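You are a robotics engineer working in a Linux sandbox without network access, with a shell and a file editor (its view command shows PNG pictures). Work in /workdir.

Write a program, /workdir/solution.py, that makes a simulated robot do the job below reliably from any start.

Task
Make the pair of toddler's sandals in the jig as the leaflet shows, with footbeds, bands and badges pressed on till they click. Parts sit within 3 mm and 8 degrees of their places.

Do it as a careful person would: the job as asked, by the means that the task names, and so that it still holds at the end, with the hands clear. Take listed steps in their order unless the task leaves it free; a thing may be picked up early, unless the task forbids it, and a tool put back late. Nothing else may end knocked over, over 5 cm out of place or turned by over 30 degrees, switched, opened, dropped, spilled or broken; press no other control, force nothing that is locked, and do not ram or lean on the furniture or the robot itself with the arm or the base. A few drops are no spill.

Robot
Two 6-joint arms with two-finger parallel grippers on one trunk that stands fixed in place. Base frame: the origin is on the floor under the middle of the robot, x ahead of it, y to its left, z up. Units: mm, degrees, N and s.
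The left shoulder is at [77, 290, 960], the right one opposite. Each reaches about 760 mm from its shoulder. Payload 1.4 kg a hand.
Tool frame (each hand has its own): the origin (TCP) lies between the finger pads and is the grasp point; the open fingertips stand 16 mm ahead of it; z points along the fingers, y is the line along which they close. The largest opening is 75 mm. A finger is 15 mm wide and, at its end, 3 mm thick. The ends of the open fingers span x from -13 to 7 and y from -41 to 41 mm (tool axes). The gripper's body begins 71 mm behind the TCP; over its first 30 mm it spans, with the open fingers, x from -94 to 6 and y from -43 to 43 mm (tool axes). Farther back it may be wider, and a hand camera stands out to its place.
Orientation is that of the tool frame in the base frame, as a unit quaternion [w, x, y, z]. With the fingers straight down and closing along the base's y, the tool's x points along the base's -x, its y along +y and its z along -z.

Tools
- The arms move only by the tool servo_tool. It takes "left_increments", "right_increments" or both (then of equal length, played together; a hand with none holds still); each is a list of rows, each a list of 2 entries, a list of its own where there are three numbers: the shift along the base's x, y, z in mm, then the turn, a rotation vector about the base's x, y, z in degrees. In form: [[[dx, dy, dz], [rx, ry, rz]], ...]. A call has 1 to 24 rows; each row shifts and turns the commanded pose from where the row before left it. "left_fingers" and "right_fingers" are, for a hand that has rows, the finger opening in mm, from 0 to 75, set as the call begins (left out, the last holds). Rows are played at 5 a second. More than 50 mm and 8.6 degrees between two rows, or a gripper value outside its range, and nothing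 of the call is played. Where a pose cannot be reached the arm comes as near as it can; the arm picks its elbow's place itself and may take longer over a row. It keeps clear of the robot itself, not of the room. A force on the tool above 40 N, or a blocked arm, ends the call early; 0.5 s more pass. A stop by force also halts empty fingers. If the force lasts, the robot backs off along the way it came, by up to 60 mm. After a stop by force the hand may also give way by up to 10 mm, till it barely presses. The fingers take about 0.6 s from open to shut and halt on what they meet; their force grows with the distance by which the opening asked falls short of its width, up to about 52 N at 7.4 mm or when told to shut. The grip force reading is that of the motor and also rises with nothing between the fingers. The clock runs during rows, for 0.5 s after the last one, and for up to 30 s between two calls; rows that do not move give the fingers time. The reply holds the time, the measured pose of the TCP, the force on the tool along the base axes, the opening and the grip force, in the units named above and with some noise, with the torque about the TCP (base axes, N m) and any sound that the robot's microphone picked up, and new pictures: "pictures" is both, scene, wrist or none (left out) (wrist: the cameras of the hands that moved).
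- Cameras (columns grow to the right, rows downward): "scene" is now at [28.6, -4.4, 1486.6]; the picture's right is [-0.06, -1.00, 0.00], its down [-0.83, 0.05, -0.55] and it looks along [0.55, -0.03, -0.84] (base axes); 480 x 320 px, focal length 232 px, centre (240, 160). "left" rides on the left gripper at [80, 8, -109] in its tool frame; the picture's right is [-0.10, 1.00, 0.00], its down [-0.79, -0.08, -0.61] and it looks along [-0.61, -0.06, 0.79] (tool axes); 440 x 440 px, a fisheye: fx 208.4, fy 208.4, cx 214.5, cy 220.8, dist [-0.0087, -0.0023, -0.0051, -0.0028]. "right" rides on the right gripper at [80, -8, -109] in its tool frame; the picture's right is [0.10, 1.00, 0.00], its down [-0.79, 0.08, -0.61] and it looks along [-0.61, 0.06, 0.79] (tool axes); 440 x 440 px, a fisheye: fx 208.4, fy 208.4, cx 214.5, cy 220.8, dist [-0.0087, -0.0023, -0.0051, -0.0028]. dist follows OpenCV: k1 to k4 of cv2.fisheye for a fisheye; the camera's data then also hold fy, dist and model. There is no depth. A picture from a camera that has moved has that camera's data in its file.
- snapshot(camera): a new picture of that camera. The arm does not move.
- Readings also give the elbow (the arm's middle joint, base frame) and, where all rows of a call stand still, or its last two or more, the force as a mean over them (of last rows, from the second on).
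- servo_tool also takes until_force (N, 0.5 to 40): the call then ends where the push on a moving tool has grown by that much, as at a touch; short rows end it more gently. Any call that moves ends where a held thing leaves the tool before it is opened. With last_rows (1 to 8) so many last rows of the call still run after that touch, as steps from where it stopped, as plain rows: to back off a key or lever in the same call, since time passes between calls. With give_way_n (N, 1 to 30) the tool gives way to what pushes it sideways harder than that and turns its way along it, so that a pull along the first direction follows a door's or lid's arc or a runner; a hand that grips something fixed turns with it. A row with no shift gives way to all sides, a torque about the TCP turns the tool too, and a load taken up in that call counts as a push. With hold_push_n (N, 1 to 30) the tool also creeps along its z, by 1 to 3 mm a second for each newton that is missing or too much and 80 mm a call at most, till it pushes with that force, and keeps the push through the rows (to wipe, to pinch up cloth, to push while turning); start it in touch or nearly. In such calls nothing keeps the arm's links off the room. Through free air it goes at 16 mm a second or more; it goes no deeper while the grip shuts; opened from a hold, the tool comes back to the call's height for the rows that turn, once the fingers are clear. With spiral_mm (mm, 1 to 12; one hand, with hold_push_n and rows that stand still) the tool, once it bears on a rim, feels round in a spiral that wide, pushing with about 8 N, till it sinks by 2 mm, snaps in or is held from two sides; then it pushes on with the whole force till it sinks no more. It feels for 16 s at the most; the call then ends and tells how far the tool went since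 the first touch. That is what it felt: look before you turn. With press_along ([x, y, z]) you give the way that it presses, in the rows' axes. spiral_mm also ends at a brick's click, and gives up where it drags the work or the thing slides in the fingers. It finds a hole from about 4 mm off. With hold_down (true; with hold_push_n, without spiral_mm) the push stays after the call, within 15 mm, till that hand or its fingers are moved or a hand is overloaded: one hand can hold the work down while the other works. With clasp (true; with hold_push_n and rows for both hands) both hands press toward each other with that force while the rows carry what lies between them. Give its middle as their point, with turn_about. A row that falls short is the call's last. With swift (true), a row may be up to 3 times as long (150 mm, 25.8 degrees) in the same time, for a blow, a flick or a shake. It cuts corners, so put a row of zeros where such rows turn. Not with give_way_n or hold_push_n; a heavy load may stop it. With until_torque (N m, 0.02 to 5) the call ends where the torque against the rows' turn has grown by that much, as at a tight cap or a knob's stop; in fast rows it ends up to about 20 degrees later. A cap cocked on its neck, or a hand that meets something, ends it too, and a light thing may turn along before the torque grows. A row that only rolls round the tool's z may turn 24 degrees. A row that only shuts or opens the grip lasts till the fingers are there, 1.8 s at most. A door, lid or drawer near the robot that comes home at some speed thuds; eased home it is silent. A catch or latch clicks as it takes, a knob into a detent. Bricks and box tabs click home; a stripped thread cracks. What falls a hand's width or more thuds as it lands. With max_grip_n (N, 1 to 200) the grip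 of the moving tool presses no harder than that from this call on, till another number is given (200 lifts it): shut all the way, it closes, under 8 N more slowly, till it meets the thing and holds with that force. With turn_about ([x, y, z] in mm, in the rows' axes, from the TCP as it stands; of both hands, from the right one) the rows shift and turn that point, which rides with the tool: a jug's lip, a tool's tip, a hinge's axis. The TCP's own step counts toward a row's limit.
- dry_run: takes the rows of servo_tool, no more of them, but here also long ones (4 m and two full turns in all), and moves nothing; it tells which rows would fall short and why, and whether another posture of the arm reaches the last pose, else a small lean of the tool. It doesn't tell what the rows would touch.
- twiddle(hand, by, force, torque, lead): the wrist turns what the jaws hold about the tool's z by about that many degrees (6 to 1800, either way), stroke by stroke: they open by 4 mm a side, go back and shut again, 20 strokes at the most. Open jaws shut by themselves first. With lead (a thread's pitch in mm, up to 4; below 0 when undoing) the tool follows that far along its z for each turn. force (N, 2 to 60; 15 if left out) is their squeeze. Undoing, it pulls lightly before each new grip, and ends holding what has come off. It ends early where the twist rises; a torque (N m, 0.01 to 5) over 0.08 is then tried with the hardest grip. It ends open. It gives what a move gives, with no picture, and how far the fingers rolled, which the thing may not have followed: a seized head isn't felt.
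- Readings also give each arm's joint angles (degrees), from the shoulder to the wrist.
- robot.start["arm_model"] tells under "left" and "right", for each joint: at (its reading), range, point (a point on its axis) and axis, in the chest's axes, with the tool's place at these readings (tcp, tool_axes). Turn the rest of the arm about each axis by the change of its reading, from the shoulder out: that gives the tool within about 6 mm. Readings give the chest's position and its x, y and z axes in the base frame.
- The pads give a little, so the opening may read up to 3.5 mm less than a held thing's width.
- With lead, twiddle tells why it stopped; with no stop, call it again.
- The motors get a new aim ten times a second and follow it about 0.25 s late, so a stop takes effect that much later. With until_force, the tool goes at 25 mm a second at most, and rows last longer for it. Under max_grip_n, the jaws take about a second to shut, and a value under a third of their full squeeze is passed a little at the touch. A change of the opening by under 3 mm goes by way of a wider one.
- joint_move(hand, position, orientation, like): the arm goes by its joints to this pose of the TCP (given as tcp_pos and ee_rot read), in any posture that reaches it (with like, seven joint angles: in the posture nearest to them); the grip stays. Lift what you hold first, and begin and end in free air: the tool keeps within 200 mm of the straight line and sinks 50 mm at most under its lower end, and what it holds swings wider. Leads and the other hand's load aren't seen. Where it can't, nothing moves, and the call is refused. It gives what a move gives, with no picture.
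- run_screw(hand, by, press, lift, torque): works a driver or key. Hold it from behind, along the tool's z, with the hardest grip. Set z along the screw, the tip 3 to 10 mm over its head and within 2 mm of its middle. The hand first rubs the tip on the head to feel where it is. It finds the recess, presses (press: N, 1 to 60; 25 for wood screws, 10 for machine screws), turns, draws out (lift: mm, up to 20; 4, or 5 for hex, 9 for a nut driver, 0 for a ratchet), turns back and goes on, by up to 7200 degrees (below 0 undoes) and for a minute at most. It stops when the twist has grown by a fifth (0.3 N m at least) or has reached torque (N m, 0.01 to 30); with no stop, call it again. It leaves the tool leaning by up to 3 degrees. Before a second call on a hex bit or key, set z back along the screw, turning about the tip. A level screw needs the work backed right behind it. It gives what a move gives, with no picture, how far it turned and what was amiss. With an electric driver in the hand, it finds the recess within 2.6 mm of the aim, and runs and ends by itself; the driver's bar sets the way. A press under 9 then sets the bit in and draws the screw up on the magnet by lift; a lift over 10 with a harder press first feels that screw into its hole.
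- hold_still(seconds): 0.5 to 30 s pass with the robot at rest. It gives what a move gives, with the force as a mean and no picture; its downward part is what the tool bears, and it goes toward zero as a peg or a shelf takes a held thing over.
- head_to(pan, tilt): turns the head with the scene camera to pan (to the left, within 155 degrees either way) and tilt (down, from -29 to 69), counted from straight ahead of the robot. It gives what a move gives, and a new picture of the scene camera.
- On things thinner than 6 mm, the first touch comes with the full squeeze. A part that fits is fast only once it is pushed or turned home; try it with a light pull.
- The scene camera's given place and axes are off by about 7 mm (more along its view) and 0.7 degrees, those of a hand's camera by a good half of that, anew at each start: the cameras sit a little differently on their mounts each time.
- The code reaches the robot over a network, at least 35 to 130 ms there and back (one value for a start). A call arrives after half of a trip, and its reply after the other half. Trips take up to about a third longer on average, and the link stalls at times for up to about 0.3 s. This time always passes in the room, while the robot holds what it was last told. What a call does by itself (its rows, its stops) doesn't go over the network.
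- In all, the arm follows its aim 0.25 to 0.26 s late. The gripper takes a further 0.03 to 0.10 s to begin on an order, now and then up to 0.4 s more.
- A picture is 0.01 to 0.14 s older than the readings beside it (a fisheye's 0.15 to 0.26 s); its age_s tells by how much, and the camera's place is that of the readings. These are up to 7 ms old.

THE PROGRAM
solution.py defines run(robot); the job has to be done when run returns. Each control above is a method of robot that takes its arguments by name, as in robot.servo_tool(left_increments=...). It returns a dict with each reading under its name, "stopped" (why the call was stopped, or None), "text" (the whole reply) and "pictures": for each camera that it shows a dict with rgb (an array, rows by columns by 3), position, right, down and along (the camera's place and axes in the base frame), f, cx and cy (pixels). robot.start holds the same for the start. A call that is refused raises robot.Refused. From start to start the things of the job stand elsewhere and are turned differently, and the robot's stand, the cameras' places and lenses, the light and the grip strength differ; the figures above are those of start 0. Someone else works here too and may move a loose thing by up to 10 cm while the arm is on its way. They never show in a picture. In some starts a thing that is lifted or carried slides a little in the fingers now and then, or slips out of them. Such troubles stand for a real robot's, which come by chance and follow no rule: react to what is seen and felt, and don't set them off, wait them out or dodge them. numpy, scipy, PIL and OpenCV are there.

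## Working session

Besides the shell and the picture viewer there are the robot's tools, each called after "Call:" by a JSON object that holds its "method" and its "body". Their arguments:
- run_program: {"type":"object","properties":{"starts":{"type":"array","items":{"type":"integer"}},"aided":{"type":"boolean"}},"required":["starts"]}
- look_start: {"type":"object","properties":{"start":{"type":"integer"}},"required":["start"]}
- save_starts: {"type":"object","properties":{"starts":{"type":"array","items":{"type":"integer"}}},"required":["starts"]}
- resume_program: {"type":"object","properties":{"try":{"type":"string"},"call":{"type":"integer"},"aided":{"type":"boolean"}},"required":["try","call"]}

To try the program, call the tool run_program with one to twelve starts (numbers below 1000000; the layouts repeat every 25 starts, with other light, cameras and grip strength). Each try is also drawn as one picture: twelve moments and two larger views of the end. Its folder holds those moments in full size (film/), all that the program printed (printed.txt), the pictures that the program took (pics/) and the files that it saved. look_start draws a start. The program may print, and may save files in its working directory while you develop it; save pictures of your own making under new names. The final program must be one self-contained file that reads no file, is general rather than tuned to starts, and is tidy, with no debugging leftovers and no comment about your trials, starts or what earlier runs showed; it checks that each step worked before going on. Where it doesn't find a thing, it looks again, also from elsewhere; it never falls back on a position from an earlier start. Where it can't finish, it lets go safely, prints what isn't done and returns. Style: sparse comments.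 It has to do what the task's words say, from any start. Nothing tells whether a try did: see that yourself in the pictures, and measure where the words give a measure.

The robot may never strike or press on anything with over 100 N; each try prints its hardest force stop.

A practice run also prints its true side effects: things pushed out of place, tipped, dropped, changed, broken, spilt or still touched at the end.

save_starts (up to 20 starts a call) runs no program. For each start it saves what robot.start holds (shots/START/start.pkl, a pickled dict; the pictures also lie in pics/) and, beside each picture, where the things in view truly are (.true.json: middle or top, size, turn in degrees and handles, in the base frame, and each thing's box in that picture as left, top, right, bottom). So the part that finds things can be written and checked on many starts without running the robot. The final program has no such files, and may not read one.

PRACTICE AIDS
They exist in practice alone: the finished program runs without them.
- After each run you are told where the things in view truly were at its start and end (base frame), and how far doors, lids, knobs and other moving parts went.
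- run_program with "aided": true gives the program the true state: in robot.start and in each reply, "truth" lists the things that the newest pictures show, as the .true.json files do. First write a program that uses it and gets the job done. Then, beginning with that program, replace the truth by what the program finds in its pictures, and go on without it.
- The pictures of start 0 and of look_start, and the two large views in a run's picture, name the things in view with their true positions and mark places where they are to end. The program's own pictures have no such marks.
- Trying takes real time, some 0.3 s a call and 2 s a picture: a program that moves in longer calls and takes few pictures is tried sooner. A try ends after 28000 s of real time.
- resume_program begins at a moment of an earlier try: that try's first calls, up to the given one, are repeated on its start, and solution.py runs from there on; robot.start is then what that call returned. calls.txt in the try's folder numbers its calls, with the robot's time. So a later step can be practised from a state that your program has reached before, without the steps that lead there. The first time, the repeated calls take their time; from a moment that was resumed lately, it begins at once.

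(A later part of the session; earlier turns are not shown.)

View /workdir/v/a.png

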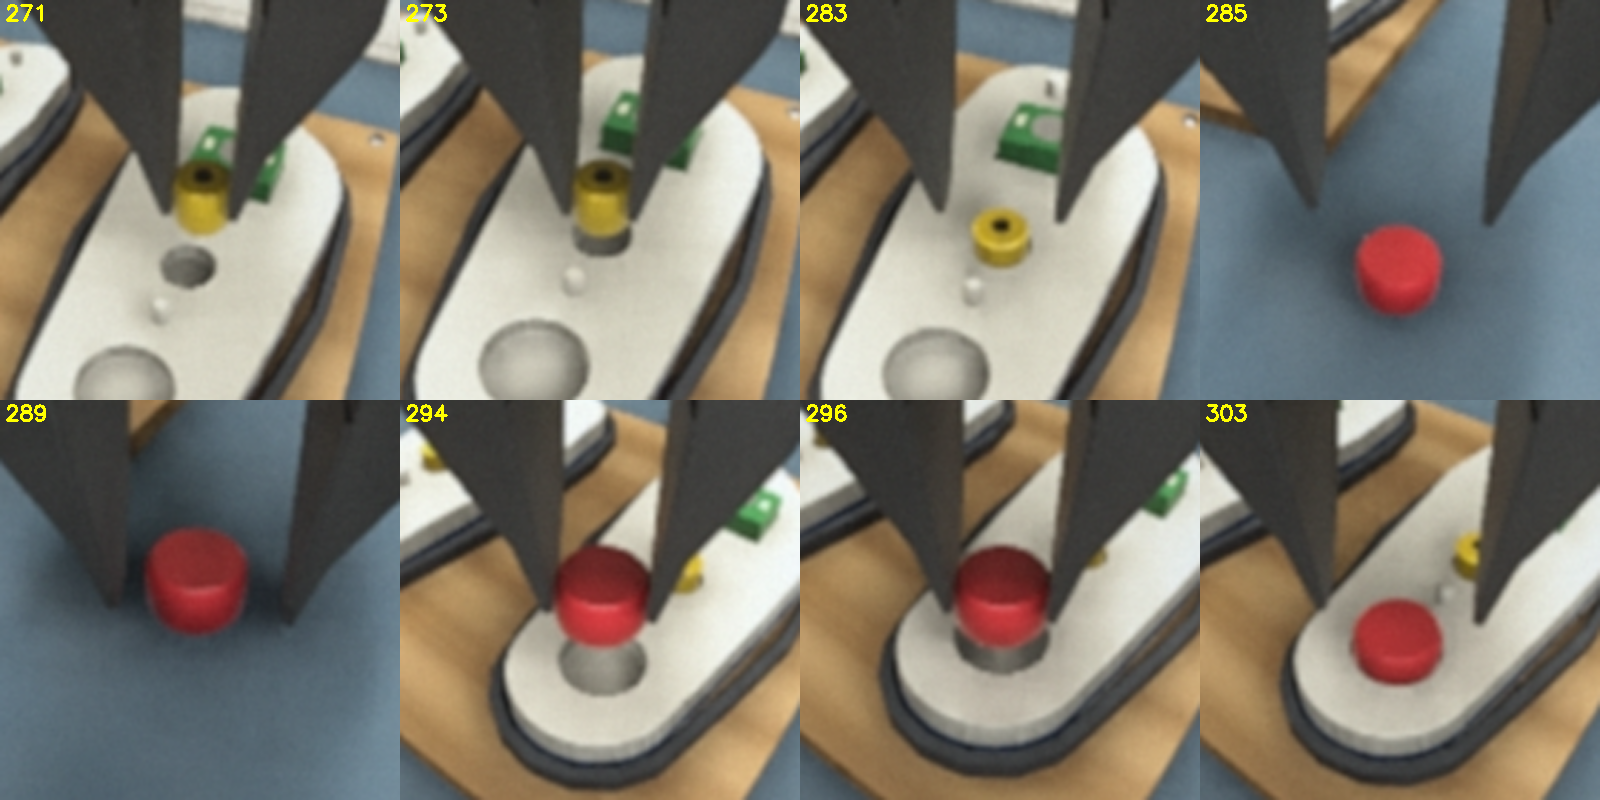

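```bash
cd /workdir && cmp solution.py sol_final_074.py && echo same && cat last.py && python3 last.py 074 503 505 509
```

```text
same
import sys,glob,cv2,numpy as np
run=sys.argv[1]
ims=[]
for s in sys.argv[2:]:
    fs=sorted(glob.glob(f'runs/{run}_start{s}/pics/*.png'))
    im=cv2.imread(fs[-1])[110:330,100:320]
    im=cv2.resize(im,None,fx=2,fy=2,interpolation=cv2.INTER_CUBIC)
    cv2.putText(im,s,(5,20),0,0.7,(0,255,255),2)
    e=cv2.imread(sorted(glob.glob(f'runs/{run}_start{s}/film/*.png'))[-1])
    h=cv2.cvtColor(e,cv2.COLOR_BGR2HSV)
    m=((h[...,0]>110)&(h[...,0]<125)&(h[...,1]>110)).astype(np.float32)
    m=cv2.blur(m,(41,31));y,x=np.unravel_index(m.argmax(),m.shape)
    k=e.shape[1]//480*44 or 44
    c=cv2.resize(e[max(y-k,0):y+k,max(x-k,0):x+k],(440,440),interpolation=cv2.INTER_CUBIC)
    ims.append(np.vstack([im,c]))
cv2.imwrite('v/a.png',np.hstack(ims))
```

View /workdir/v/a.png

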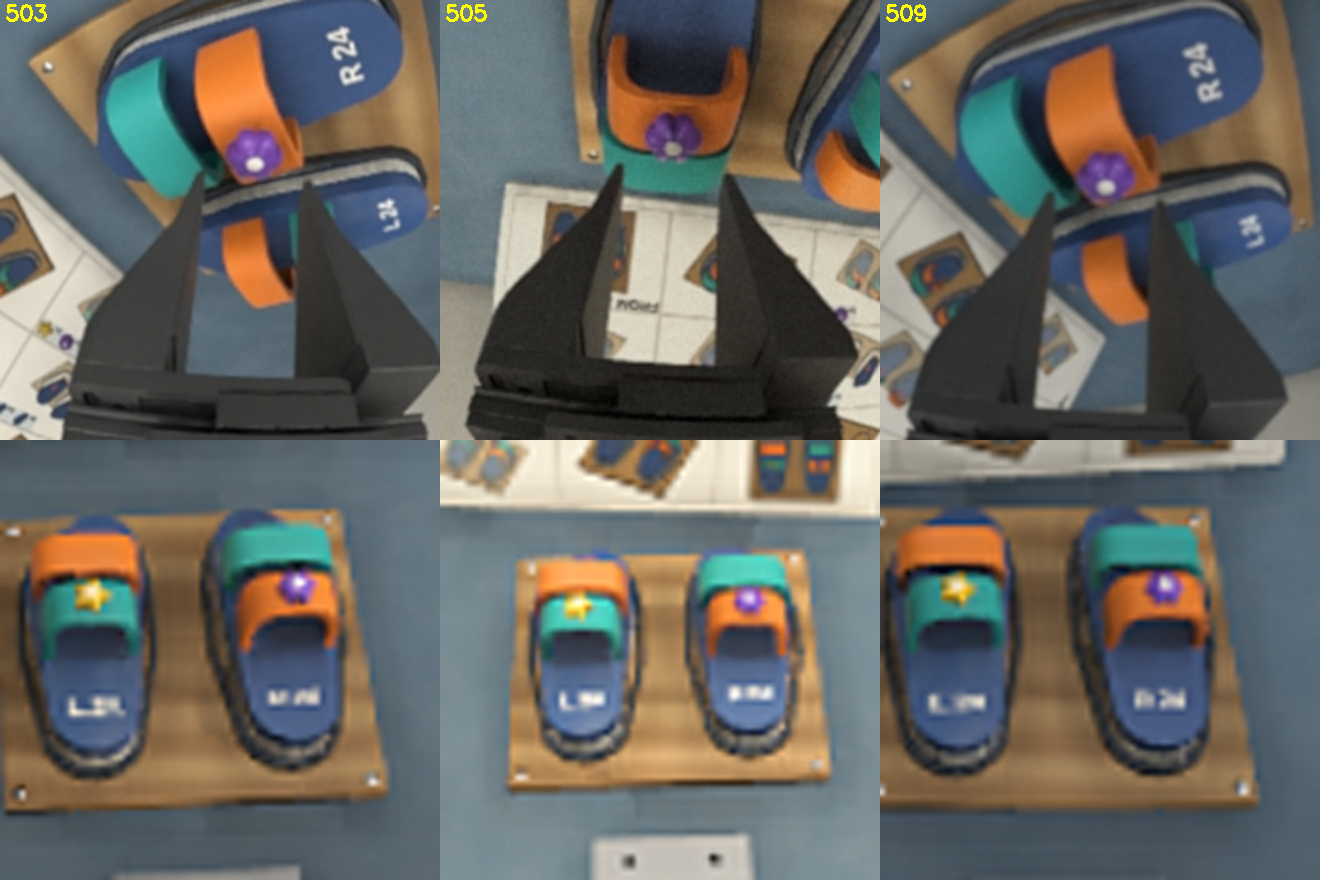

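Call:
{"method": "run_program", "body": {"starts": [512,513,514,515,516,517,518,519,520,521,522,523]}}

```text
start 512: the program ran to its end; ended at 760 s after 422 calls; force stops 0; side effects: none; picture: runs/076_start512/film.png
truly, at the start (base frame, mm): left sandal sole middle [515.0, 138.0, 752.0], turned -92.0 degrees; heel cushion middle [646.0, 335.0, 748.0], turned 46.0 degrees; squeaker middle [317.0, 369.0, 748.0], turned 131.0 degrees; light module middle [654.0, 282.0, 748.0], turned -42.0 degrees; right sandal sole middle [468.0, -253.0, 752.0], turned 86.0 degrees; heel cushion middle [588.0, -478.0, 748.0], turned 38.0 degrees; squeaker middle [562.0, -433.0, 748.0], turned -156.0 degrees; light module middle [606.0, -283.0, 748.0], turned 29.0 degrees; left sandal footbed middle [464.0, 284.0, 747.0], turned -95.0 degrees; orange low sandal band middle [300.0, 248.0, 763.0], turned -128.0 degrees; teal high sandal band middle [536.0, 384.0, 769.0], turned 108.0 degrees; yellow star badge middle [315.0, -81.0, 759.0], turned -90.0 degrees; right sandal footbed middle [511.0, -353.0, 747.0], turned -90.0 degrees; teal low sandal band middle [314.0, -200.0, 763.0], turned 48.0 degrees; orange high sandal band middle [307.0, -357.0, 769.0], turned -35.0 degrees; purple flower badge middle [315.0, -20.0, 759.0], turned -90.0 degrees
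truly, at the end (base frame, mm): left sandal sole middle [492.0, 11.0, 764.0], turned -90.0 degrees; right sandal sole middle [492.0, -111.0, 764.0], turned -90.0 degrees; left sandal footbed middle [492.0, 11.0, 777.0], turned -90.0 degrees; orange low sandal band middle [526.0, 12.0, 796.0], turned -89.0 degrees; teal high sandal band middle [482.0, 11.0, 802.0], turned 90.0 degrees; right sandal footbed middle [492.0, -111.0, 777.0], turned -90.0 degrees; teal low sandal band middle [526.0, -112.0, 796.0], turned 90.0 degrees; orange high sandal band middle [482.0, -111.0, 802.0], turned -90.0 degrees; purple flower badge middle [482.0, -111.0, 832.0], turned -90.0 degrees; sealer handle middle [330.0, -600.0, 751.0], turned -90.0 degrees; timer module middle [327.0, -700.0, 757.0], turned -90.0 degrees; clamp strip middle [490.0, -577.0, 753.0], turned 0.0 degrees; clamp strip middle [490.0, -625.0, 753.0], turned 0.0 degrees; glass cloth cover middle [490.0, -695.0, 749.0], turned 0.0 degrees
Both sandals are made.

start 513: the program ran to its end; ended at 788 s after 438 calls; force stops 0; side effects: none; picture: runs/076_start513/film.png
truly, at the start (base frame, mm): left sandal sole middle [571.0, 123.0, 752.0], turned 84.0 degrees; heel cushion middle [407.0, 327.0, 748.0], turned 106.0 degrees; squeaker middle [425.0, 405.0, 748.0], turned -37.0 degrees; light module middle [302.0, 322.0, 748.0], turned -80.0 degrees; right sandal sole middle [560.0, -213.0, 752.0], turned -85.0 degrees; heel cushion middle [418.0, -411.0, 748.0], turned -23.0 degrees; squeaker middle [478.0, -407.0, 748.0], turned 33.0 degrees; light module middle [366.0, -414.0, 748.0], turned 32.0 degrees; left sandal footbed middle [574.0, 266.0, 747.0], turned -73.0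 degrees; orange low sandal band middle [523.0, 375.0, 763.0], turned 164.0 degrees; teal high sandal band middle [275.0, 390.0, 769.0], turned -96.0 degrees; yellow star badge middle [315.0, -81.0, 759.0], turned -90.0 degrees; right sandal footbed middle [539.0, -325.0, 747.0], turned -84.0 degrees; teal low sandal band middle [301.0, -223.0, 763.0], turned -4.0 degrees; orange high sandal band middle [381.0, -334.0, 769.0], turned 66.0 degrees; purple flower badge middle [315.0, -20.0, 759.0], turned -90.0 degrees
truly, at the end (base frame, mm): left sandal sole middle [492.0, 12.0, 764.0], turned -90.0 degrees; right sandal sole middle [492.0, -112.0, 764.0], turned -90.0 degrees; left sandal footbed middle [492.0, 12.0, 777.0], turned -90.0 degrees; orange low sandal band middle [527.0, 12.0, 796.0], turned 90.0 degrees; teal high sandal band middle [483.0, 12.0, 802.0], turned -89.0 degrees; yellow star badge middle [483.0, 11.0, 832.0], turned -89.0 degrees; right sandal footbed middle [492.0, -112.0, 777.0], turned -90.0 degrees; teal low sandal band middle [526.0, -112.0, 796.0], turned -90.0 degrees; orange high sandal band middle [482.0, -112.0, 802.0], turned 90.0 degrees; purple flower badge middle [482.0, -112.0, 832.0], turned -89.0 degrees; sealer handle middle [330.0, -600.0, 751.0], turned -90.0 degrees; timer module middle [327.0, -700.0, 757.0], turned -90.0 degrees; clamp strip middle [490.0, -577.0, 753.0], turned 0.0 degrees; clamp strip middle [490.0, -625.0, 753.0], turned 0.0 degrees; glass cloth cover middle [490.0, -695.0, 749.0], turned 0.0 degrees
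the left sole has been moved
Both sandals are made.

start 514: the program ran to its end; ended at 900 s after 490 calls; force stops 0; side effects: none; picture: runs/076_start514/film.png
truly, at the start (base frame, mm): left sandal sole middle [505.0, 72.0, 752.0], turned 109.0 degrees; heel cushion middle [454.0, 385.0, 748.0], turned 173.0 degrees; squeaker middle [600.0, 164.0, 748.0], turned 16.0 degrees; light module middle [264.0, 7.0, 748.0], turned -155.0 degrees; right sandal sole middle [493.0, -298.0, 752.0], turned 95.0 degrees; heel cushion middle [344.0, -415.0, 748.0], turned 113.0 degrees; squeaker middle [236.0, -294.0, 748.0], turned 115.0 degrees; light module middle [357.0, -300.0, 748.0], turned -87.0 degrees; left sandal footbed middle [432.0, 235.0, 747.0], turned -73.0 degrees; orange low sandal band middle [297.0, 163.0, 763.0], turned -71.0 degrees; teal high sandal band middle [273.0, 268.0, 769.0], turned -108.0 degrees; yellow star badge middle [265.0, -131.0, 759.0], turned -90.0 degrees; right sandal footbed middle [522.0, -412.0, 747.0], turned -89.0 degrees; teal low sandal band middle [258.0, -446.0, 763.0], turned 47.0 degrees; orange high sandal band middle [487.0, -524.0, 769.0], turned 74.0 degrees; purple flower badge middle [265.0, -70.0, 759.0], turned -90.0 degrees
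truly, at the end (base frame, mm): left sandal sole middle [441.0, -38.0, 764.0], turned -90.0 degrees; right sandal sole middle [441.0, -162.0, 764.0], turned -90.0 degrees; left sandal footbed middle [441.0, -38.0, 777.0], turned -90.0 degrees; orange low sandal band middle [476.0, -38.0, 796.0], turned -90.0 degrees; teal high sandal band middle [432.0, -39.0, 802.0], turned -90.0 degrees; yellow star badge middle [432.0, -40.0, 832.0], turned -91.0 degrees; right sandal footbed middle [441.0, -162.0, 777.0], turned -90.0 degrees; teal low sandal band middle [476.0, -161.0, 796.0], turned 90.0 degrees; orange high sandal band middle [432.0, -162.0, 802.0], turned 90.0 degrees; purple flower badge middle [432.0, -162.0, 832.0], turned -89.0 degrees; sealer handle middle [280.0, -650.0, 751.0], turned -90.0 degrees; timer module middle [277.0, -750.0, 757.0], turned -90.0 degrees; clamp strip middle [440.0, -627.0, 753.0], turned 0.0 degrees; clamp strip middle [440.0, -675.0, 753.0], turned 0.0 degrees; glass cloth cover middle [440.0, -745.0, 749.0], turned 0.0 degrees
the right sole has been moved
Both sandals are made.

start 515: the program ran to its end; ended at 755 s after 415 calls; force stops 0; side effects: none; picture: runs/076_start515/film.png
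truly, at the start (base frame, mm): left sandal sole middle [362.0, 263.0, 752.0], turned -175.0 degrees; heel cushion middle [516.0, 386.0, 748.0], turned 33.0 degrees; squeaker middle [646.0, 102.0, 748.0], turned -52.0 degrees; light module middle [536.0, 183.0, 748.0], turned -16.0 degrees; right sandal sole middle [444.0, -251.0, 752.0], turned -86.0 degrees; heel cushion middle [408.0, -473.0, 748.0], turned -129.0 degrees; squeaker middle [323.0, -178.0, 748.0], turned -162.0 degrees; light module middle [588.0, -244.0, 748.0], turned -117.0 degrees; left sandal footbed middle [523.0, 265.0, 747.0], turned -91.0 degrees; orange low sandal band middle [458.0, 100.0, 763.0], turned -37.0 degrees; teal high sandal band middle [273.0, 137.0, 769.0], turned -70.0 degrees; yellow star badge middle [315.0, -81.0, 759.0], turned -90.0 degrees; right sandal footbed middle [511.0, -353.0, 747.0], turned -90.0 degrees; teal low sandal band middle [302.0, -351.0, 763.0], turned 76.0 degrees; orange high sandal band middle [584.0, -455.0, 769.0], turned 18.0 degrees; purple flower badge middle [315.0, -20.0, 759.0], turned -90.0 degrees
truly, at the end (base frame, mm): left sandal sole middle [492.0, 12.0, 764.0], turned -90.0 degrees; right sandal sole middle [492.0, -112.0, 764.0], turned -89.0 degrees; left sandal footbed middle [492.0, 12.0, 777.0], turned -90.0 degrees; orange low sandal band middle [527.0, 12.0, 796.0], turned -90.0 degrees; teal high sandal band middle [483.0, 12.0, 802.0], turned -90.0 degrees; yellow star badge middle [483.0, 11.0, 832.0], turned -89.0 degrees; right sandal footbed middle [492.0, -112.0, 777.0], turned -89.0 degrees; teal low sandal band middle [527.0, -112.0, 796.0], turned 91.0 degrees; orange high sandal band middle [483.0, -113.0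, 802.0], turned 91.0 degrees; purple flower badge middle [483.0, -113.0, 832.0], turned -87.0 degrees; sealer handle middle [330.0, -600.0, 751.0], turned -90.0 degrees; timer module middle [327.0, -700.0, 757.0], turned -90.0 degrees; clamp strip middle [490.0, -577.0, 753.0], turned 0.0 degrees; clamp strip middle [490.0, -625.0, 753.0], turned 0.0 degrees; glass cloth cover middle [490.0, -695.0, 749.0], turned 0.0 degrees
the left light module has been moved
Both sandals are made.

start 516: the program ran to its end; ended at 1081 s after 519 calls; force stops 0; side effects: none; picture: runs/076_start516/film.png
truly, at the start (base frame, mm): left sandal sole middle [231.0, 72.0, 752.0], turned 179.0 degrees; heel cushion middle [257.0, 284.0, 748.0], turned -3.0 degrees; squeaker middle [305.0, 33.0, 748.0], turned -76.0 degrees; light module middle [637.0, 185.0, 748.0], turned 121.0 degrees; right sandal sole middle [458.0, -286.0, 752.0], turned -88.0 degrees; heel cushion middle [554.0, -534.0, 748.0], turned -64.0 degrees; squeaker middle [329.0, -426.0, 748.0], turned -21.0 degrees; light module middle [312.0, -259.0, 748.0], turned 4.0 degrees; left sandal footbed middle [502.0, 197.0, 747.0], turned -98.0 degrees; orange low sandal band middle [524.0, 84.0, 763.0], turned 41.0 degrees; teal high sandal band middle [291.0, 218.0, 769.0], turned 8.0 degrees; yellow star badge middle [265.0, -131.0, 759.0], turned -90.0 degrees; right sandal footbed middle [493.0, -443.0, 747.0], turned -87.0 degrees; teal low sandal band middle [357.0, -534.0, 763.0], turned -79.0 degrees; orange high sandal band middle [254.0, -234.0, 769.0], turned 66.0 degrees; purple flower badge middle [265.0, -70.0, 759.0], turned -90.0 degrees
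truly, at the end (base frame, mm): left sandal sole middle [442.0, -38.0, 764.0], turned -90.0 degrees; right sandal sole middle [442.0, -161.0, 764.0], turned -90.0 degrees; left sandal footbed middle [442.0, -38.0, 777.0], turned -90.0 degrees; orange low sandal band middle [477.0, -38.0, 796.0], turned 90.0 degrees; teal high sandal band middle [433.0, -38.0, 802.0], turned -89.0 degrees; yellow star badge middle [433.0, -39.0, 832.0], turned -89.0 degrees; right sandal footbed middle [442.0, -161.0, 777.0], turned -90.0 degrees; teal low sandal band middle [476.0, -161.0, 796.0], turned -90.0 degrees; orange high sandal band middle [432.0, -161.0, 802.0], turned 91.0 degrees; purple flower badge middle [432.0, -161.0, 832.0], turned -88.0 degrees; sealer handle middle [280.0, -650.0, 751.0], turned -90.0 degrees; clamp strip middle [440.0, -627.0, 753.0], turned 0.0 degrees; timer module middle [277.0, -750.0, 757.0], turned -90.0 degrees; clamp strip middle [440.0, -675.0, 753.0], turned 0.0 degrees; glass cloth cover middle [440.0, -745.0, 749.0], turned 0.0 degrees
the left squeaker has been moved
the left arm did not get to its goal: stopped in row 11 (left hand): the held thing left the tool; the commanded pose is now the measured one
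the left heel cushion slipped out
the left heel cushion has been moved
the left arm did not get to its goal: stopped in row 11 (left hand): the held thing left the tool; the commanded pose is now the measured one
the left high band slipped out
Both sandals are made.

start 517: the program ran to its end; ended at 878 s after 454 calls; force stops 0; side effects: none; picture: runs/076_start517/film.png
truly, at the start (base frame, mm): left sandal sole middle [459.0, 198.0, 752.0], turned 94.0 degrees; heel cushion middle [311.0, 355.0, 748.0], turned -1.0 degrees; squeaker middle [308.0, 450.0, 748.0], turned 80.0 degrees; light module middle [583.0, 452.0, 748.0], turned 88.0 degrees; right sandal sole middle [465.0, -201.0, 752.0], turned 83.0 degrees; heel cushion middle [469.0, -444.0, 748.0], turned 145.0 degrees; squeaker middle [307.0, -364.0, 748.0], turned 129.0 degrees; light module middle [602.0, -328.0, 748.0], turned 70.0 degrees; left sandal footbed middle [512.0, 324.0, 747.0], turned -105.0 degrees; orange low sandal band middle [288.0, 130.0, 763.0], turned -118.0 degrees; teal high sandal band middle [247.0, 263.0, 769.0], turned -84.0 degrees; yellow star badge middle [265.0, -31.0, 759.0], turned -90.0 degrees; right sandal footbed middle [450.0, -311.0, 747.0], turned -92.0 degrees; teal low sandal band middle [366.0, -457.0, 763.0], turned -96.0 degrees; orange high sandal band middle [657.0, -417.0, 769.0], turned 55.0 degrees; purple flower badge middle [265.0, 30.0, 759.0], turned -90.0 degrees
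truly, at the end (base frame, mm): left sandal sole middle [441.0, 62.0, 764.0], turned -90.0 degrees; right sandal sole middle [441.0, -61.0, 764.0], turned -90.0 degrees; left sandal footbed middle [441.0, 62.0, 777.0], turned -90.0 degrees; orange low sandal band middle [476.0, 62.0, 796.0], turned -90.0 degrees; teal high sandal band middle [432.0, 62.0, 802.0], turned -89.0 degrees; yellow star badge middle [432.0, 61.0, 832.0], turned -89.0 degrees; right sandal footbed middle [441.0, -61.0, 777.0], turned -90.0 degrees; teal low sandal band middle [476.0, -61.0, 796.0], turned -90.0 degrees; orange high sandal band middle [432.0, -61.0, 802.0], turned 90.0 degrees; purple flower badge middle [432.0, -61.0, 832.0], turned -87.0 degrees; sealer handle middle [280.0, -550.0, 751.0], turned -90.0 degrees; timer module middle [277.0, -650.0, 757.0], turned -90.0 degrees; clamp strip middle [440.0, -527.0, 753.0], turned 0.0 degrees; clamp strip middle [440.0, -575.0, 753.0], turned 0.0 degrees; glass cloth cover middle [440.0, -645.0, 749.0], turned 0.0 degrees
the left arm did not get to its goal: stopped in row 16 (left hand): the held thing left the tool; the commanded pose is now the measured one
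the left high band slipped out
Both sandals are made.

start 518: the program ran to its end; ended at 919 s after 483 calls; force stops 0; side effects: none; picture: runs/076_start518/film.png
truly, at the start (base frame, mm): left sandal sole middle [467.0, 67.0, 752.0], turned 100.0 degrees; heel cushion middle [658.0, 145.0, 748.0], turned -65.0 degrees; squeaker middle [332.0, 111.0, 748.0], turned 70.0 degrees; light module middle [633.0, 342.0, 748.0], turned -71.0 degrees; right sandal sole middle [481.0, -310.0, 752.0], turned 92.0 degrees; heel cushion middle [466.0, -430.0, 748.0], turned 0.0 degrees; squeaker middle [350.0, -447.0, 748.0], turned 83.0 degrees; light module middle [318.0, -366.0, 748.0], turned 29.0 degrees; left sandal footbed middle [470.0, 249.0, 747.0], turned -75.0 degrees; orange low sandal band middle [347.0, 381.0, 763.0], turned -177.0 degrees; teal high sandal band middle [295.0, 260.0, 769.0], turned 99.0 degrees; yellow star badge middle [265.0, -131.0, 759.0], turned -90.0 degrees; right sandal footbed middle [646.0, -444.0, 747.0], turned 76.0 degrees; teal low sandal band middle [289.0, -230.0, 763.0], turned 58.0 degrees; orange high sandal band middle [237.0, -350.0, 769.0], turned -12.0 degrees; purple flower badge middle [265.0, -70.0, 759.0], turned -90.0 degrees
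truly, at the end (base frame, mm): left sandal sole middle [442.0, -39.0, 764.0], turned -90.0 degrees; right sandal sole middle [442.0, -162.0, 764.0], turned -90.0 degrees; left sandal footbed middle [442.0, -39.0, 777.0], turned -89.0 degrees; orange low sandal band middle [476.0, -38.0, 796.0], turned 90.0 degrees; teal high sandal band middle [432.0, -39.0, 802.0], turned 90.0 degrees; yellow star badge middle [432.0, -40.0, 832.0], turned -91.0 degrees; right sandal footbed middle [442.0, -162.0, 777.0], turned -90.0 degrees; teal low sandal band middle [476.0, -161.0, 796.0], turned 90.0 degrees; orange high sandal band middle [432.0, -162.0, 802.0], turned -90.0 degrees; purple flower badge middle [432.0, -162.0, 832.0], turned -88.0 degrees; sealer handle middle [280.0, -650.0, 751.0], turned -90.0 degrees; clamp strip middle [440.0, -627.0, 753.0], turned 0.0 degrees; timer module middle [277.0, -750.0, 757.0], turned -90.0 degrees; clamp strip middle [440.0, -675.0, 753.0], turned 0.0 degrees; glass cloth cover middle [440.0, -745.0, 749.0], turned 0.0 degrees
the fingers missed the left heel cushion
Both sandals are made.

start 519: the program ran to its end; ended at 741 s after 392 calls; force stops 0; side effects: none; picture: runs/076_start519/film.png
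truly, at the start (base frame, mm): left sandal sole middle [501.0, 125.0, 752.0], turned -90.0 degrees; heel cushion middle [491.0, 412.0, 748.0], turned 148.0 degrees; squeaker middle [322.0, 210.0, 748.0], turned -87.0 degrees; light module middle [296.0, 41.0, 748.0], turned 31.0 degrees; right sandal sole middle [529.0, -240.0, 752.0], turned -94.0 degrees; heel cushion middle [374.0, -373.0, 748.0], turned 102.0 degrees; squeaker middle [400.0, -417.0, 748.0], turned -70.0 degrees; light module middle [353.0, -316.0, 748.0], turned -25.0 degrees; left sandal footbed middle [547.0, 282.0, 747.0], turned -90.0 degrees; orange low sandal band middle [632.0, 184.0, 763.0], turned -100.0 degrees; teal high sandal band middle [308.0, 122.0, 769.0], turned -83.0 degrees; yellow star badge middle [315.0, -81.0, 759.0], turned -90.0 degrees; right sandal footbed middle [557.0, -360.0, 747.0], turned -89.0 degrees; teal low sandal band middle [340.0, -215.0, 763.0], turned 5.0 degrees; orange high sandal band middle [325.0, -432.0, 769.0], turned 32.0 degrees; purple flower badge middle [315.0, -20.0, 759.0], turned -90.0 degrees
truly, at the end (base frame, mm): left sandal sole middle [492.0, 12.0, 764.0], turned -90.0 degrees; right sandal sole middle [492.0, -112.0, 764.0], turned -90.0 degrees; left sandal footbed middle [492.0, 12.0, 777.0], turned -90.0 degrees; orange low sandal band middle [527.0, 12.0, 796.0], turned -90.0 degrees; teal high sandal band middle [483.0, 12.0, 802.0], turned -90.0 degrees; yellow star badge middle [483.0, 11.0, 832.0], turned -89.0 degrees; right sandal footbed middle [492.0, -112.0, 777.0], turned -90.0 degrees; teal low sandal band middle [526.0, -112.0, 796.0], turned -90.0 degrees; orange high sandal band middle [482.0, -112.0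, 802.0], turned 90.0 degrees; purple flower badge middle [482.0, -112.0, 832.0], turned -89.0 degrees; sealer handle middle [330.0, -600.0, 751.0], turned -90.0 degrees; timer module middle [327.0, -700.0, 757.0], turned -90.0 degrees; clamp strip middle [490.0, -577.0, 753.0], turned 0.0 degrees; clamp strip middle [490.0, -625.0, 753.0], turned 0.0 degrees; glass cloth cover middle [490.0, -695.0, 749.0], turned 0.0 degrees
the right squeaker has been moved
Both sandals are made.

start 520: the program ran to its end; ended at 806 s after 439 calls; force stops 0; side effects: none; picture: runs/076_start520/film.png
truly, at the start (base frame, mm): left sandal sole middle [582.0, 485.0, 752.0], turned -74.0 degrees; heel cushion middle [513.0, 282.0, 748.0], turned -18.0 degrees; squeaker middle [374.0, 458.0, 748.0], turned 155.0 degrees; light module middle [302.0, 266.0, 748.0], turned -102.0 degrees; right sandal sole middle [555.0, -151.0, 752.0], turned -72.0 degrees; heel cushion middle [330.0, -194.0, 748.0], turned 117.0 degrees; squeaker middle [284.0, -329.0, 748.0], turned -23.0 degrees; light module middle [418.0, -276.0, 748.0], turned 126.0 degrees; left sandal footbed middle [502.0, 361.0, 747.0], turned -90.0 degrees; orange low sandal band middle [294.0, 350.0, 763.0], turned 24.0 degrees; teal high sandal band middle [386.0, 203.0, 769.0], turned -115.0 degrees; yellow star badge middle [315.0, 19.0, 759.0], turned -90.0 degrees; right sandal footbed middle [601.0, -322.0, 747.0], turned 108.0 degrees; teal low sandal band middle [428.0, -382.0, 763.0], turned -100.0 degrees; orange high sandal band middle [281.0, 167.0, 769.0], turned -61.0 degrees; purple flower badge middle [315.0, 80.0, 759.0], turned -90.0 degrees
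truly, at the end (base frame, mm): left sandal sole middle [491.0, 112.0, 764.0], turned -90.0 degrees; right sandal sole middle [492.0, -11.0, 764.0], turned -90.0 degrees; left sandal footbed middle [491.0, 112.0, 777.0], turned -89.0 degrees; orange low sandal band middle [526.0, 112.0, 796.0], turned 91.0 degrees; teal high sandal band middle [482.0, 112.0, 802.0], turned -90.0 degrees; yellow star badge middle [482.0, 111.0, 832.0], turned -91.0 degrees; right sandal footbed middle [492.0, -11.0, 777.0], turned -89.0 degrees; teal low sandal band middle [526.0, -11.0, 796.0], turned -90.0 degrees; orange high sandal band middle [482.0, -11.0, 802.0], turned -89.0 degrees; purple flower badge middle [482.0, -11.0, 832.0], turned -88.0 degrees; sealer handle middle [330.0, -500.0, 751.0], turned -90.0 degrees; timer module middle [327.0, -600.0, 757.0], turned -90.0 degrees; clamp strip middle [490.0, -525.0, 753.0], turned 0.0 degrees; clamp strip middle [490.0, -477.0, 753.0], turned 0.0 degrees; glass cloth cover middle [490.0, -595.0, 749.0], turned 0.0 degrees; spare sealer arm middle [300.0, -861.0, 776.0], turned -90.0 degrees
Both sandals are made.

start 521: the program ran to its end; ended at 799 s after 436 calls; force stops 0; side effects: none; picture: runs/076_start521/film.png
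truly, at the start (base frame, mm): left sandal sole middle [521.0, 233.0, 752.0], turned -92.0 degrees; heel cushion middle [585.0, 383.0, 748.0], turned -151.0 degrees; squeaker middle [590.0, 430.0, 748.0], turned 5.0 degrees; light module middle [358.0, 312.0, 748.0], turned 113.0 degrees; right sandal sole middle [514.0, -124.0, 752.0], turned 67.0 degrees; heel cushion middle [554.0, -436.0, 748.0], turned 78.0 degrees; squeaker middle [298.0, -87.0, 748.0], turned -119.0 degrees; light module middle [309.0, -241.0, 748.0], turned 54.0 degrees; left sandal footbed middle [474.0, 394.0, 747.0], turned -163.0 degrees; orange low sandal band middle [332.0, 143.0, 763.0], turned 66.0 degrees; teal high sandal band middle [313.0, 478.0, 769.0], turned 160.0 degrees; yellow star badge middle [315.0, 19.0, 759.0], turned -90.0 degrees; right sandal footbed middle [507.0, -280.0, 747.0], turned -88.0 degrees; teal low sandal band middle [346.0, -318.0, 763.0], turned 27.0 degrees; purple flower badge middle [315.0, 80.0, 759.0], turned -90.0 degrees
truly, at the end (base frame, mm): left sandal sole middle [492.0, 111.0, 764.0], turned -90.0 degrees; right sandal sole middle [492.0, -12.0, 764.0], turned -90.0 degrees; left sandal footbed middle [492.0, 111.0, 777.0], turned -90.0 degrees; orange low sandal band middle [526.0, 111.0, 796.0], turned 90.0 degrees; teal high sandal band middle [482.0, 111.0, 802.0], turned 90.0 degrees; yellow star badge middle [482.0, 110.0, 832.0], turned -90.0 degrees; right sandal footbed middle [492.0, -12.0, 777.0], turned -90.0 degrees; teal low sandal band middle [526.0, -12.0, 796.0], turned 90.0 degrees; orange high sandal band middle [482.0, -11.0, 802.0], turned -90.0 degrees; purple flower badge middle [482.0, -11.0, 832.0],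 turned -89.0 degrees; sealer handle middle [330.0, -500.0, 751.0], turned -90.0 degrees; timer module middle [327.0, -600.0, 757.0], turned -90.0 degrees; clamp strip middle [490.0, -525.0, 753.0], turned 0.0 degrees; clamp strip middle [490.0, -477.0, 753.0], turned 0.0 degrees; glass cloth cover middle [490.0, -595.0, 749.0], turned 0.0 degrees; spare sealer arm middle [300.0, -862.0, 776.0], turned -90.0 degrees
Both sandals are made.

start 522: the program ran to its end; ended at 861 s after 480 calls; force stops 0; side effects: none; picture: runs/076_start522/film.png
truly, at the start (base frame, mm): left sandal sole middle [577.0, 198.0, 752.0], turned -95.0 degrees; heel cushion middle [350.0, 295.0, 748.0], turned 94.0 degrees; squeaker middle [406.0, 232.0, 748.0], turned -168.0 degrees; light module middle [342.0, 468.0, 748.0], turned -89.0 degrees; right sandal sole middle [602.0, -206.0, 752.0], turned 53.0 degrees; heel cushion middle [428.0, -393.0, 748.0], turned 52.0 degrees; squeaker middle [386.0, -197.0, 748.0], turned -121.0 degrees; light module middle [345.0, -443.0, 748.0], turned 156.0 degrees; left sandal footbed middle [520.0, 353.0, 747.0], turned -89.0 degrees; orange low sandal band middle [352.0, 157.0, 763.0], turned 69.0 degrees; teal high sandal band middle [525.0, 478.0, 769.0], turned -24.0 degrees; yellow star badge middle [365.0, -31.0, 759.0], turned -90.0 degrees; right sandal footbed middle [693.0, -358.0, 747.0], turned -81.0 degrees; teal low sandal band middle [399.0, -288.0, 763.0], turned -5.0 degrees; orange high sandal band middle [575.0, -463.0, 769.0], turned 15.0 degrees; purple flower badge middle [365.0, 30.0, 759.0], turned -90.0 degrees
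truly, at the end (base frame, mm): left sandal sole middle [542.0, 62.0, 764.0], turned -90.0 degrees; right sandal sole middle [541.0, -62.0, 764.0], turned -90.0 degrees; left sandal footbed middle [542.0, 62.0, 777.0], turned -90.0 degrees; orange low sandal band middle [577.0, 62.0, 796.0], turned 90.0 degrees; teal high sandal band middle [533.0, 62.0, 802.0], turned -90.0 degrees; yellow star badge middle [533.0, 61.0, 832.0], turned -91.0 degrees; right sandal footbed middle [541.0, -62.0, 777.0], turned -90.0 degrees; teal low sandal band middle [576.0, -62.0, 796.0], turned -90.0 degrees; orange high sandal band middle [532.0, -62.0, 802.0], turned 90.0 degrees; purple flower badge middle [532.0, -62.0, 832.0], turned -89.0 degrees; sealer handle middle [380.0, -550.0, 751.0], turned -90.0 degrees; timer module middle [377.0, -650.0, 757.0], turned -90.0 degrees; clamp strip middle [540.0, -527.0, 753.0], turned 0.0 degrees; clamp strip middle [540.0, -575.0, 753.0], turned 0.0 degrees; glass cloth cover middle [540.0, -645.0, 749.0], turned 0.0 degrees
Both sandals are made.

start 523: the program ran to its end; ended at 742 s after 397 calls; force stops 0; side effects: none; picture: runs/076_start523/film.png
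truly, at the start (base frame, mm): left sandal sole middle [490.0, 135.0, 752.0], turned -95.0 degrees; heel cushion middle [565.0, 418.0, 748.0], turned -164.0 degrees; squeaker middle [358.0, 262.0, 748.0], turned 48.0 degrees; light module middle [436.0, 302.0, 748.0], turned 69.0 degrees; right sandal sole middle [506.0, -249.0, 752.0], turned -85.0 degrees; heel cushion middle [308.0, -319.0, 748.0], turned -45.0 degrees; squeaker middle [478.0, -433.0, 748.0], turned 151.0 degrees; light module middle [552.0, -476.0, 748.0], turned 124.0 degrees; left sandal footbed middle [573.0, 289.0, 747.0], turned 98.0 degrees; orange low sandal band middle [333.0, 121.0, 763.0], turned -30.0 degrees; teal high sandal band middle [291.0, 283.0, 769.0], turned 66.0 degrees; yellow star badge middle [315.0, -81.0, 759.0], turned -90.0 degrees; right sandal footbed middle [510.0, -363.0, 747.0], turned -88.0 degrees; teal low sandal band middle [333.0, -246.0, 763.0], turned -74.0 degrees; orange high sandal band middle [369.0, -405.0, 769.0], turned -138.0 degrees; purple flower badge middle [315.0, -20.0, 759.0], turned -90.0 degrees
truly, at the end (base frame, mm): left sandal sole middle [492.0, 11.0, 764.0], turned -90.0 degrees; right sandal sole middle [492.0, -112.0, 764.0], turned -90.0 degrees; left sandal footbed middle [492.0, 11.0, 777.0], turned -90.0 degrees; orange low sandal band middle [526.0, 11.0, 796.0], turned 90.0 degrees; teal high sandal band middle [482.0, 11.0, 802.0], turned 91.0 degrees; yellow star badge middle [483.0, 10.0, 832.0], turned -71.0 degrees; right sandal footbed middle [492.0, -112.0, 777.0], turned -90.0 degrees; teal low sandal band middle [527.0, -112.0, 796.0], turned -90.0 degrees; orange high sandal band middle [483.0, -112.0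, 802.0], turned -89.0 degrees; purple flower badge middle [483.0, -112.0, 832.0], turned -88.0 degrees; sealer handle middle [330.0, -600.0, 751.0], turned -90.0 degrees; timer module middle [327.0, -700.0, 757.0], turned -90.0 degrees; clamp strip middle [490.0, -577.0, 753.0], turned 0.0 degrees; clamp strip middle [490.0, -625.0, 753.0], turned 0.0 degrees; glass cloth cover middle [490.0, -695.0, 749.0], turned 0.0 degrees
Both sandals are made.
```

```bash
cd /workdir && python3 last.py 076 512 523 && cat runs/076_start523/printed.txt | tail -5; ls runs/076_start523/pics | tail -40; tail -75 runs/076_start523/calls.txt | cut -c1-200
```

```text
Both sandals are made.
362_left.json
362_left.png
364_left.json
364_left.png
371_left.json
371_left.png
373_left.json
373_left.png
379_left.json
379_left.png
383_right.json
383_right.png
385_right.json
385_right.png
391_right.json
391_right.png
393_right.json
393_right.png
398_right.json
398_right.png
403_left.json
403_left.png
407_left.json
407_left.png
411_left.json
411_left.png
413_left.json
413_left.png
418_left.json
418_left.png
423_right.json
423_right.png
427_right.json
427_right.png
433_right.json
433_right.png
435_right.json
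435_right.png
440_right.json
440_right.png
323 607.4 s servo_tool
324 609.9 s servo_tool
325 611.4 s servo_tool
326 612.6 s servo_tool
327 618.1 s servo_tool
328 619.9 s servo_tool
329 620.0 s snapshot
330 621.8 s servo_tool
331 621.9 s snapshot
332 623.3 s servo_tool
333 625.2 s servo_tool
334 628.5 s servo_tool
335 629.5 s servo_tool
336 631.0 s servo_tool
337 631.1 s snapshot
338 636.9 s servo_tool
339 640.5 s servo_tool
340 640.6 s snapshot
341 642.3 s servo_tool
342 642.4 s snapshot
343 645.0 s servo_tool
344 646.5 s servo_tool
345 647.7 s servo_tool
346 653.2 s servo_tool
347 654.4 s servo_tool
348 654.5 s snapshot
349 656.3 s servo_tool
350 656.4 s snapshot
351 657.9 s servo_tool
352 661.4 s servo_tool
353 662.3 s servo_tool
354 663.9 s servo_tool
355 664.0 s snapshot
356 670.0 s servo_tool
357 675.5 s servo_tool
358 676.3 s servo_tool
359 676.3 s snapshot
360 678.1 s servo_tool
361 681.0 s servo_tool
362 682.7 s servo_tool
363 682.8 s snapshot
364 683.9 s servo_tool
365 685.1 s servo_tool
366 689.7 s servo_tool
367 689.8 s snapshot
368 692.0 s servo_tool
369 692.1 s snapshot
370 693.7 s servo_tool
371 696.2 s servo_tool
372 697.2 s servo_tool
373 698.4 s servo_tool
374 698.5 s snapshot
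375 704.2 s servo_tool
376 709.7 s servo_tool
377 711.1 s servo_tool
378 711.2 s snapshot
379 713.0 s servo_tool
380 715.8 s servo_tool
381 717.3 s servo_tool
382 717.4 s snapshot
383 718.7 s servo_tool
384 719.9 s servo_tool
385 720.9 s servo_tool
386 722.1 s servo_tool
387 726.3 s servo_tool
388 726.4 s snapshot
389 728.4 s servo_tool
390 728.5 s snapshot
391 730.1 s servo_tool
392 732.7 s servo_tool
393 733.6 s servo_tool
394 734.9 s servo_tool
395 735.0 s snapshot
396 740.3 s servo_tool
397 742.1 s servo_tool
```

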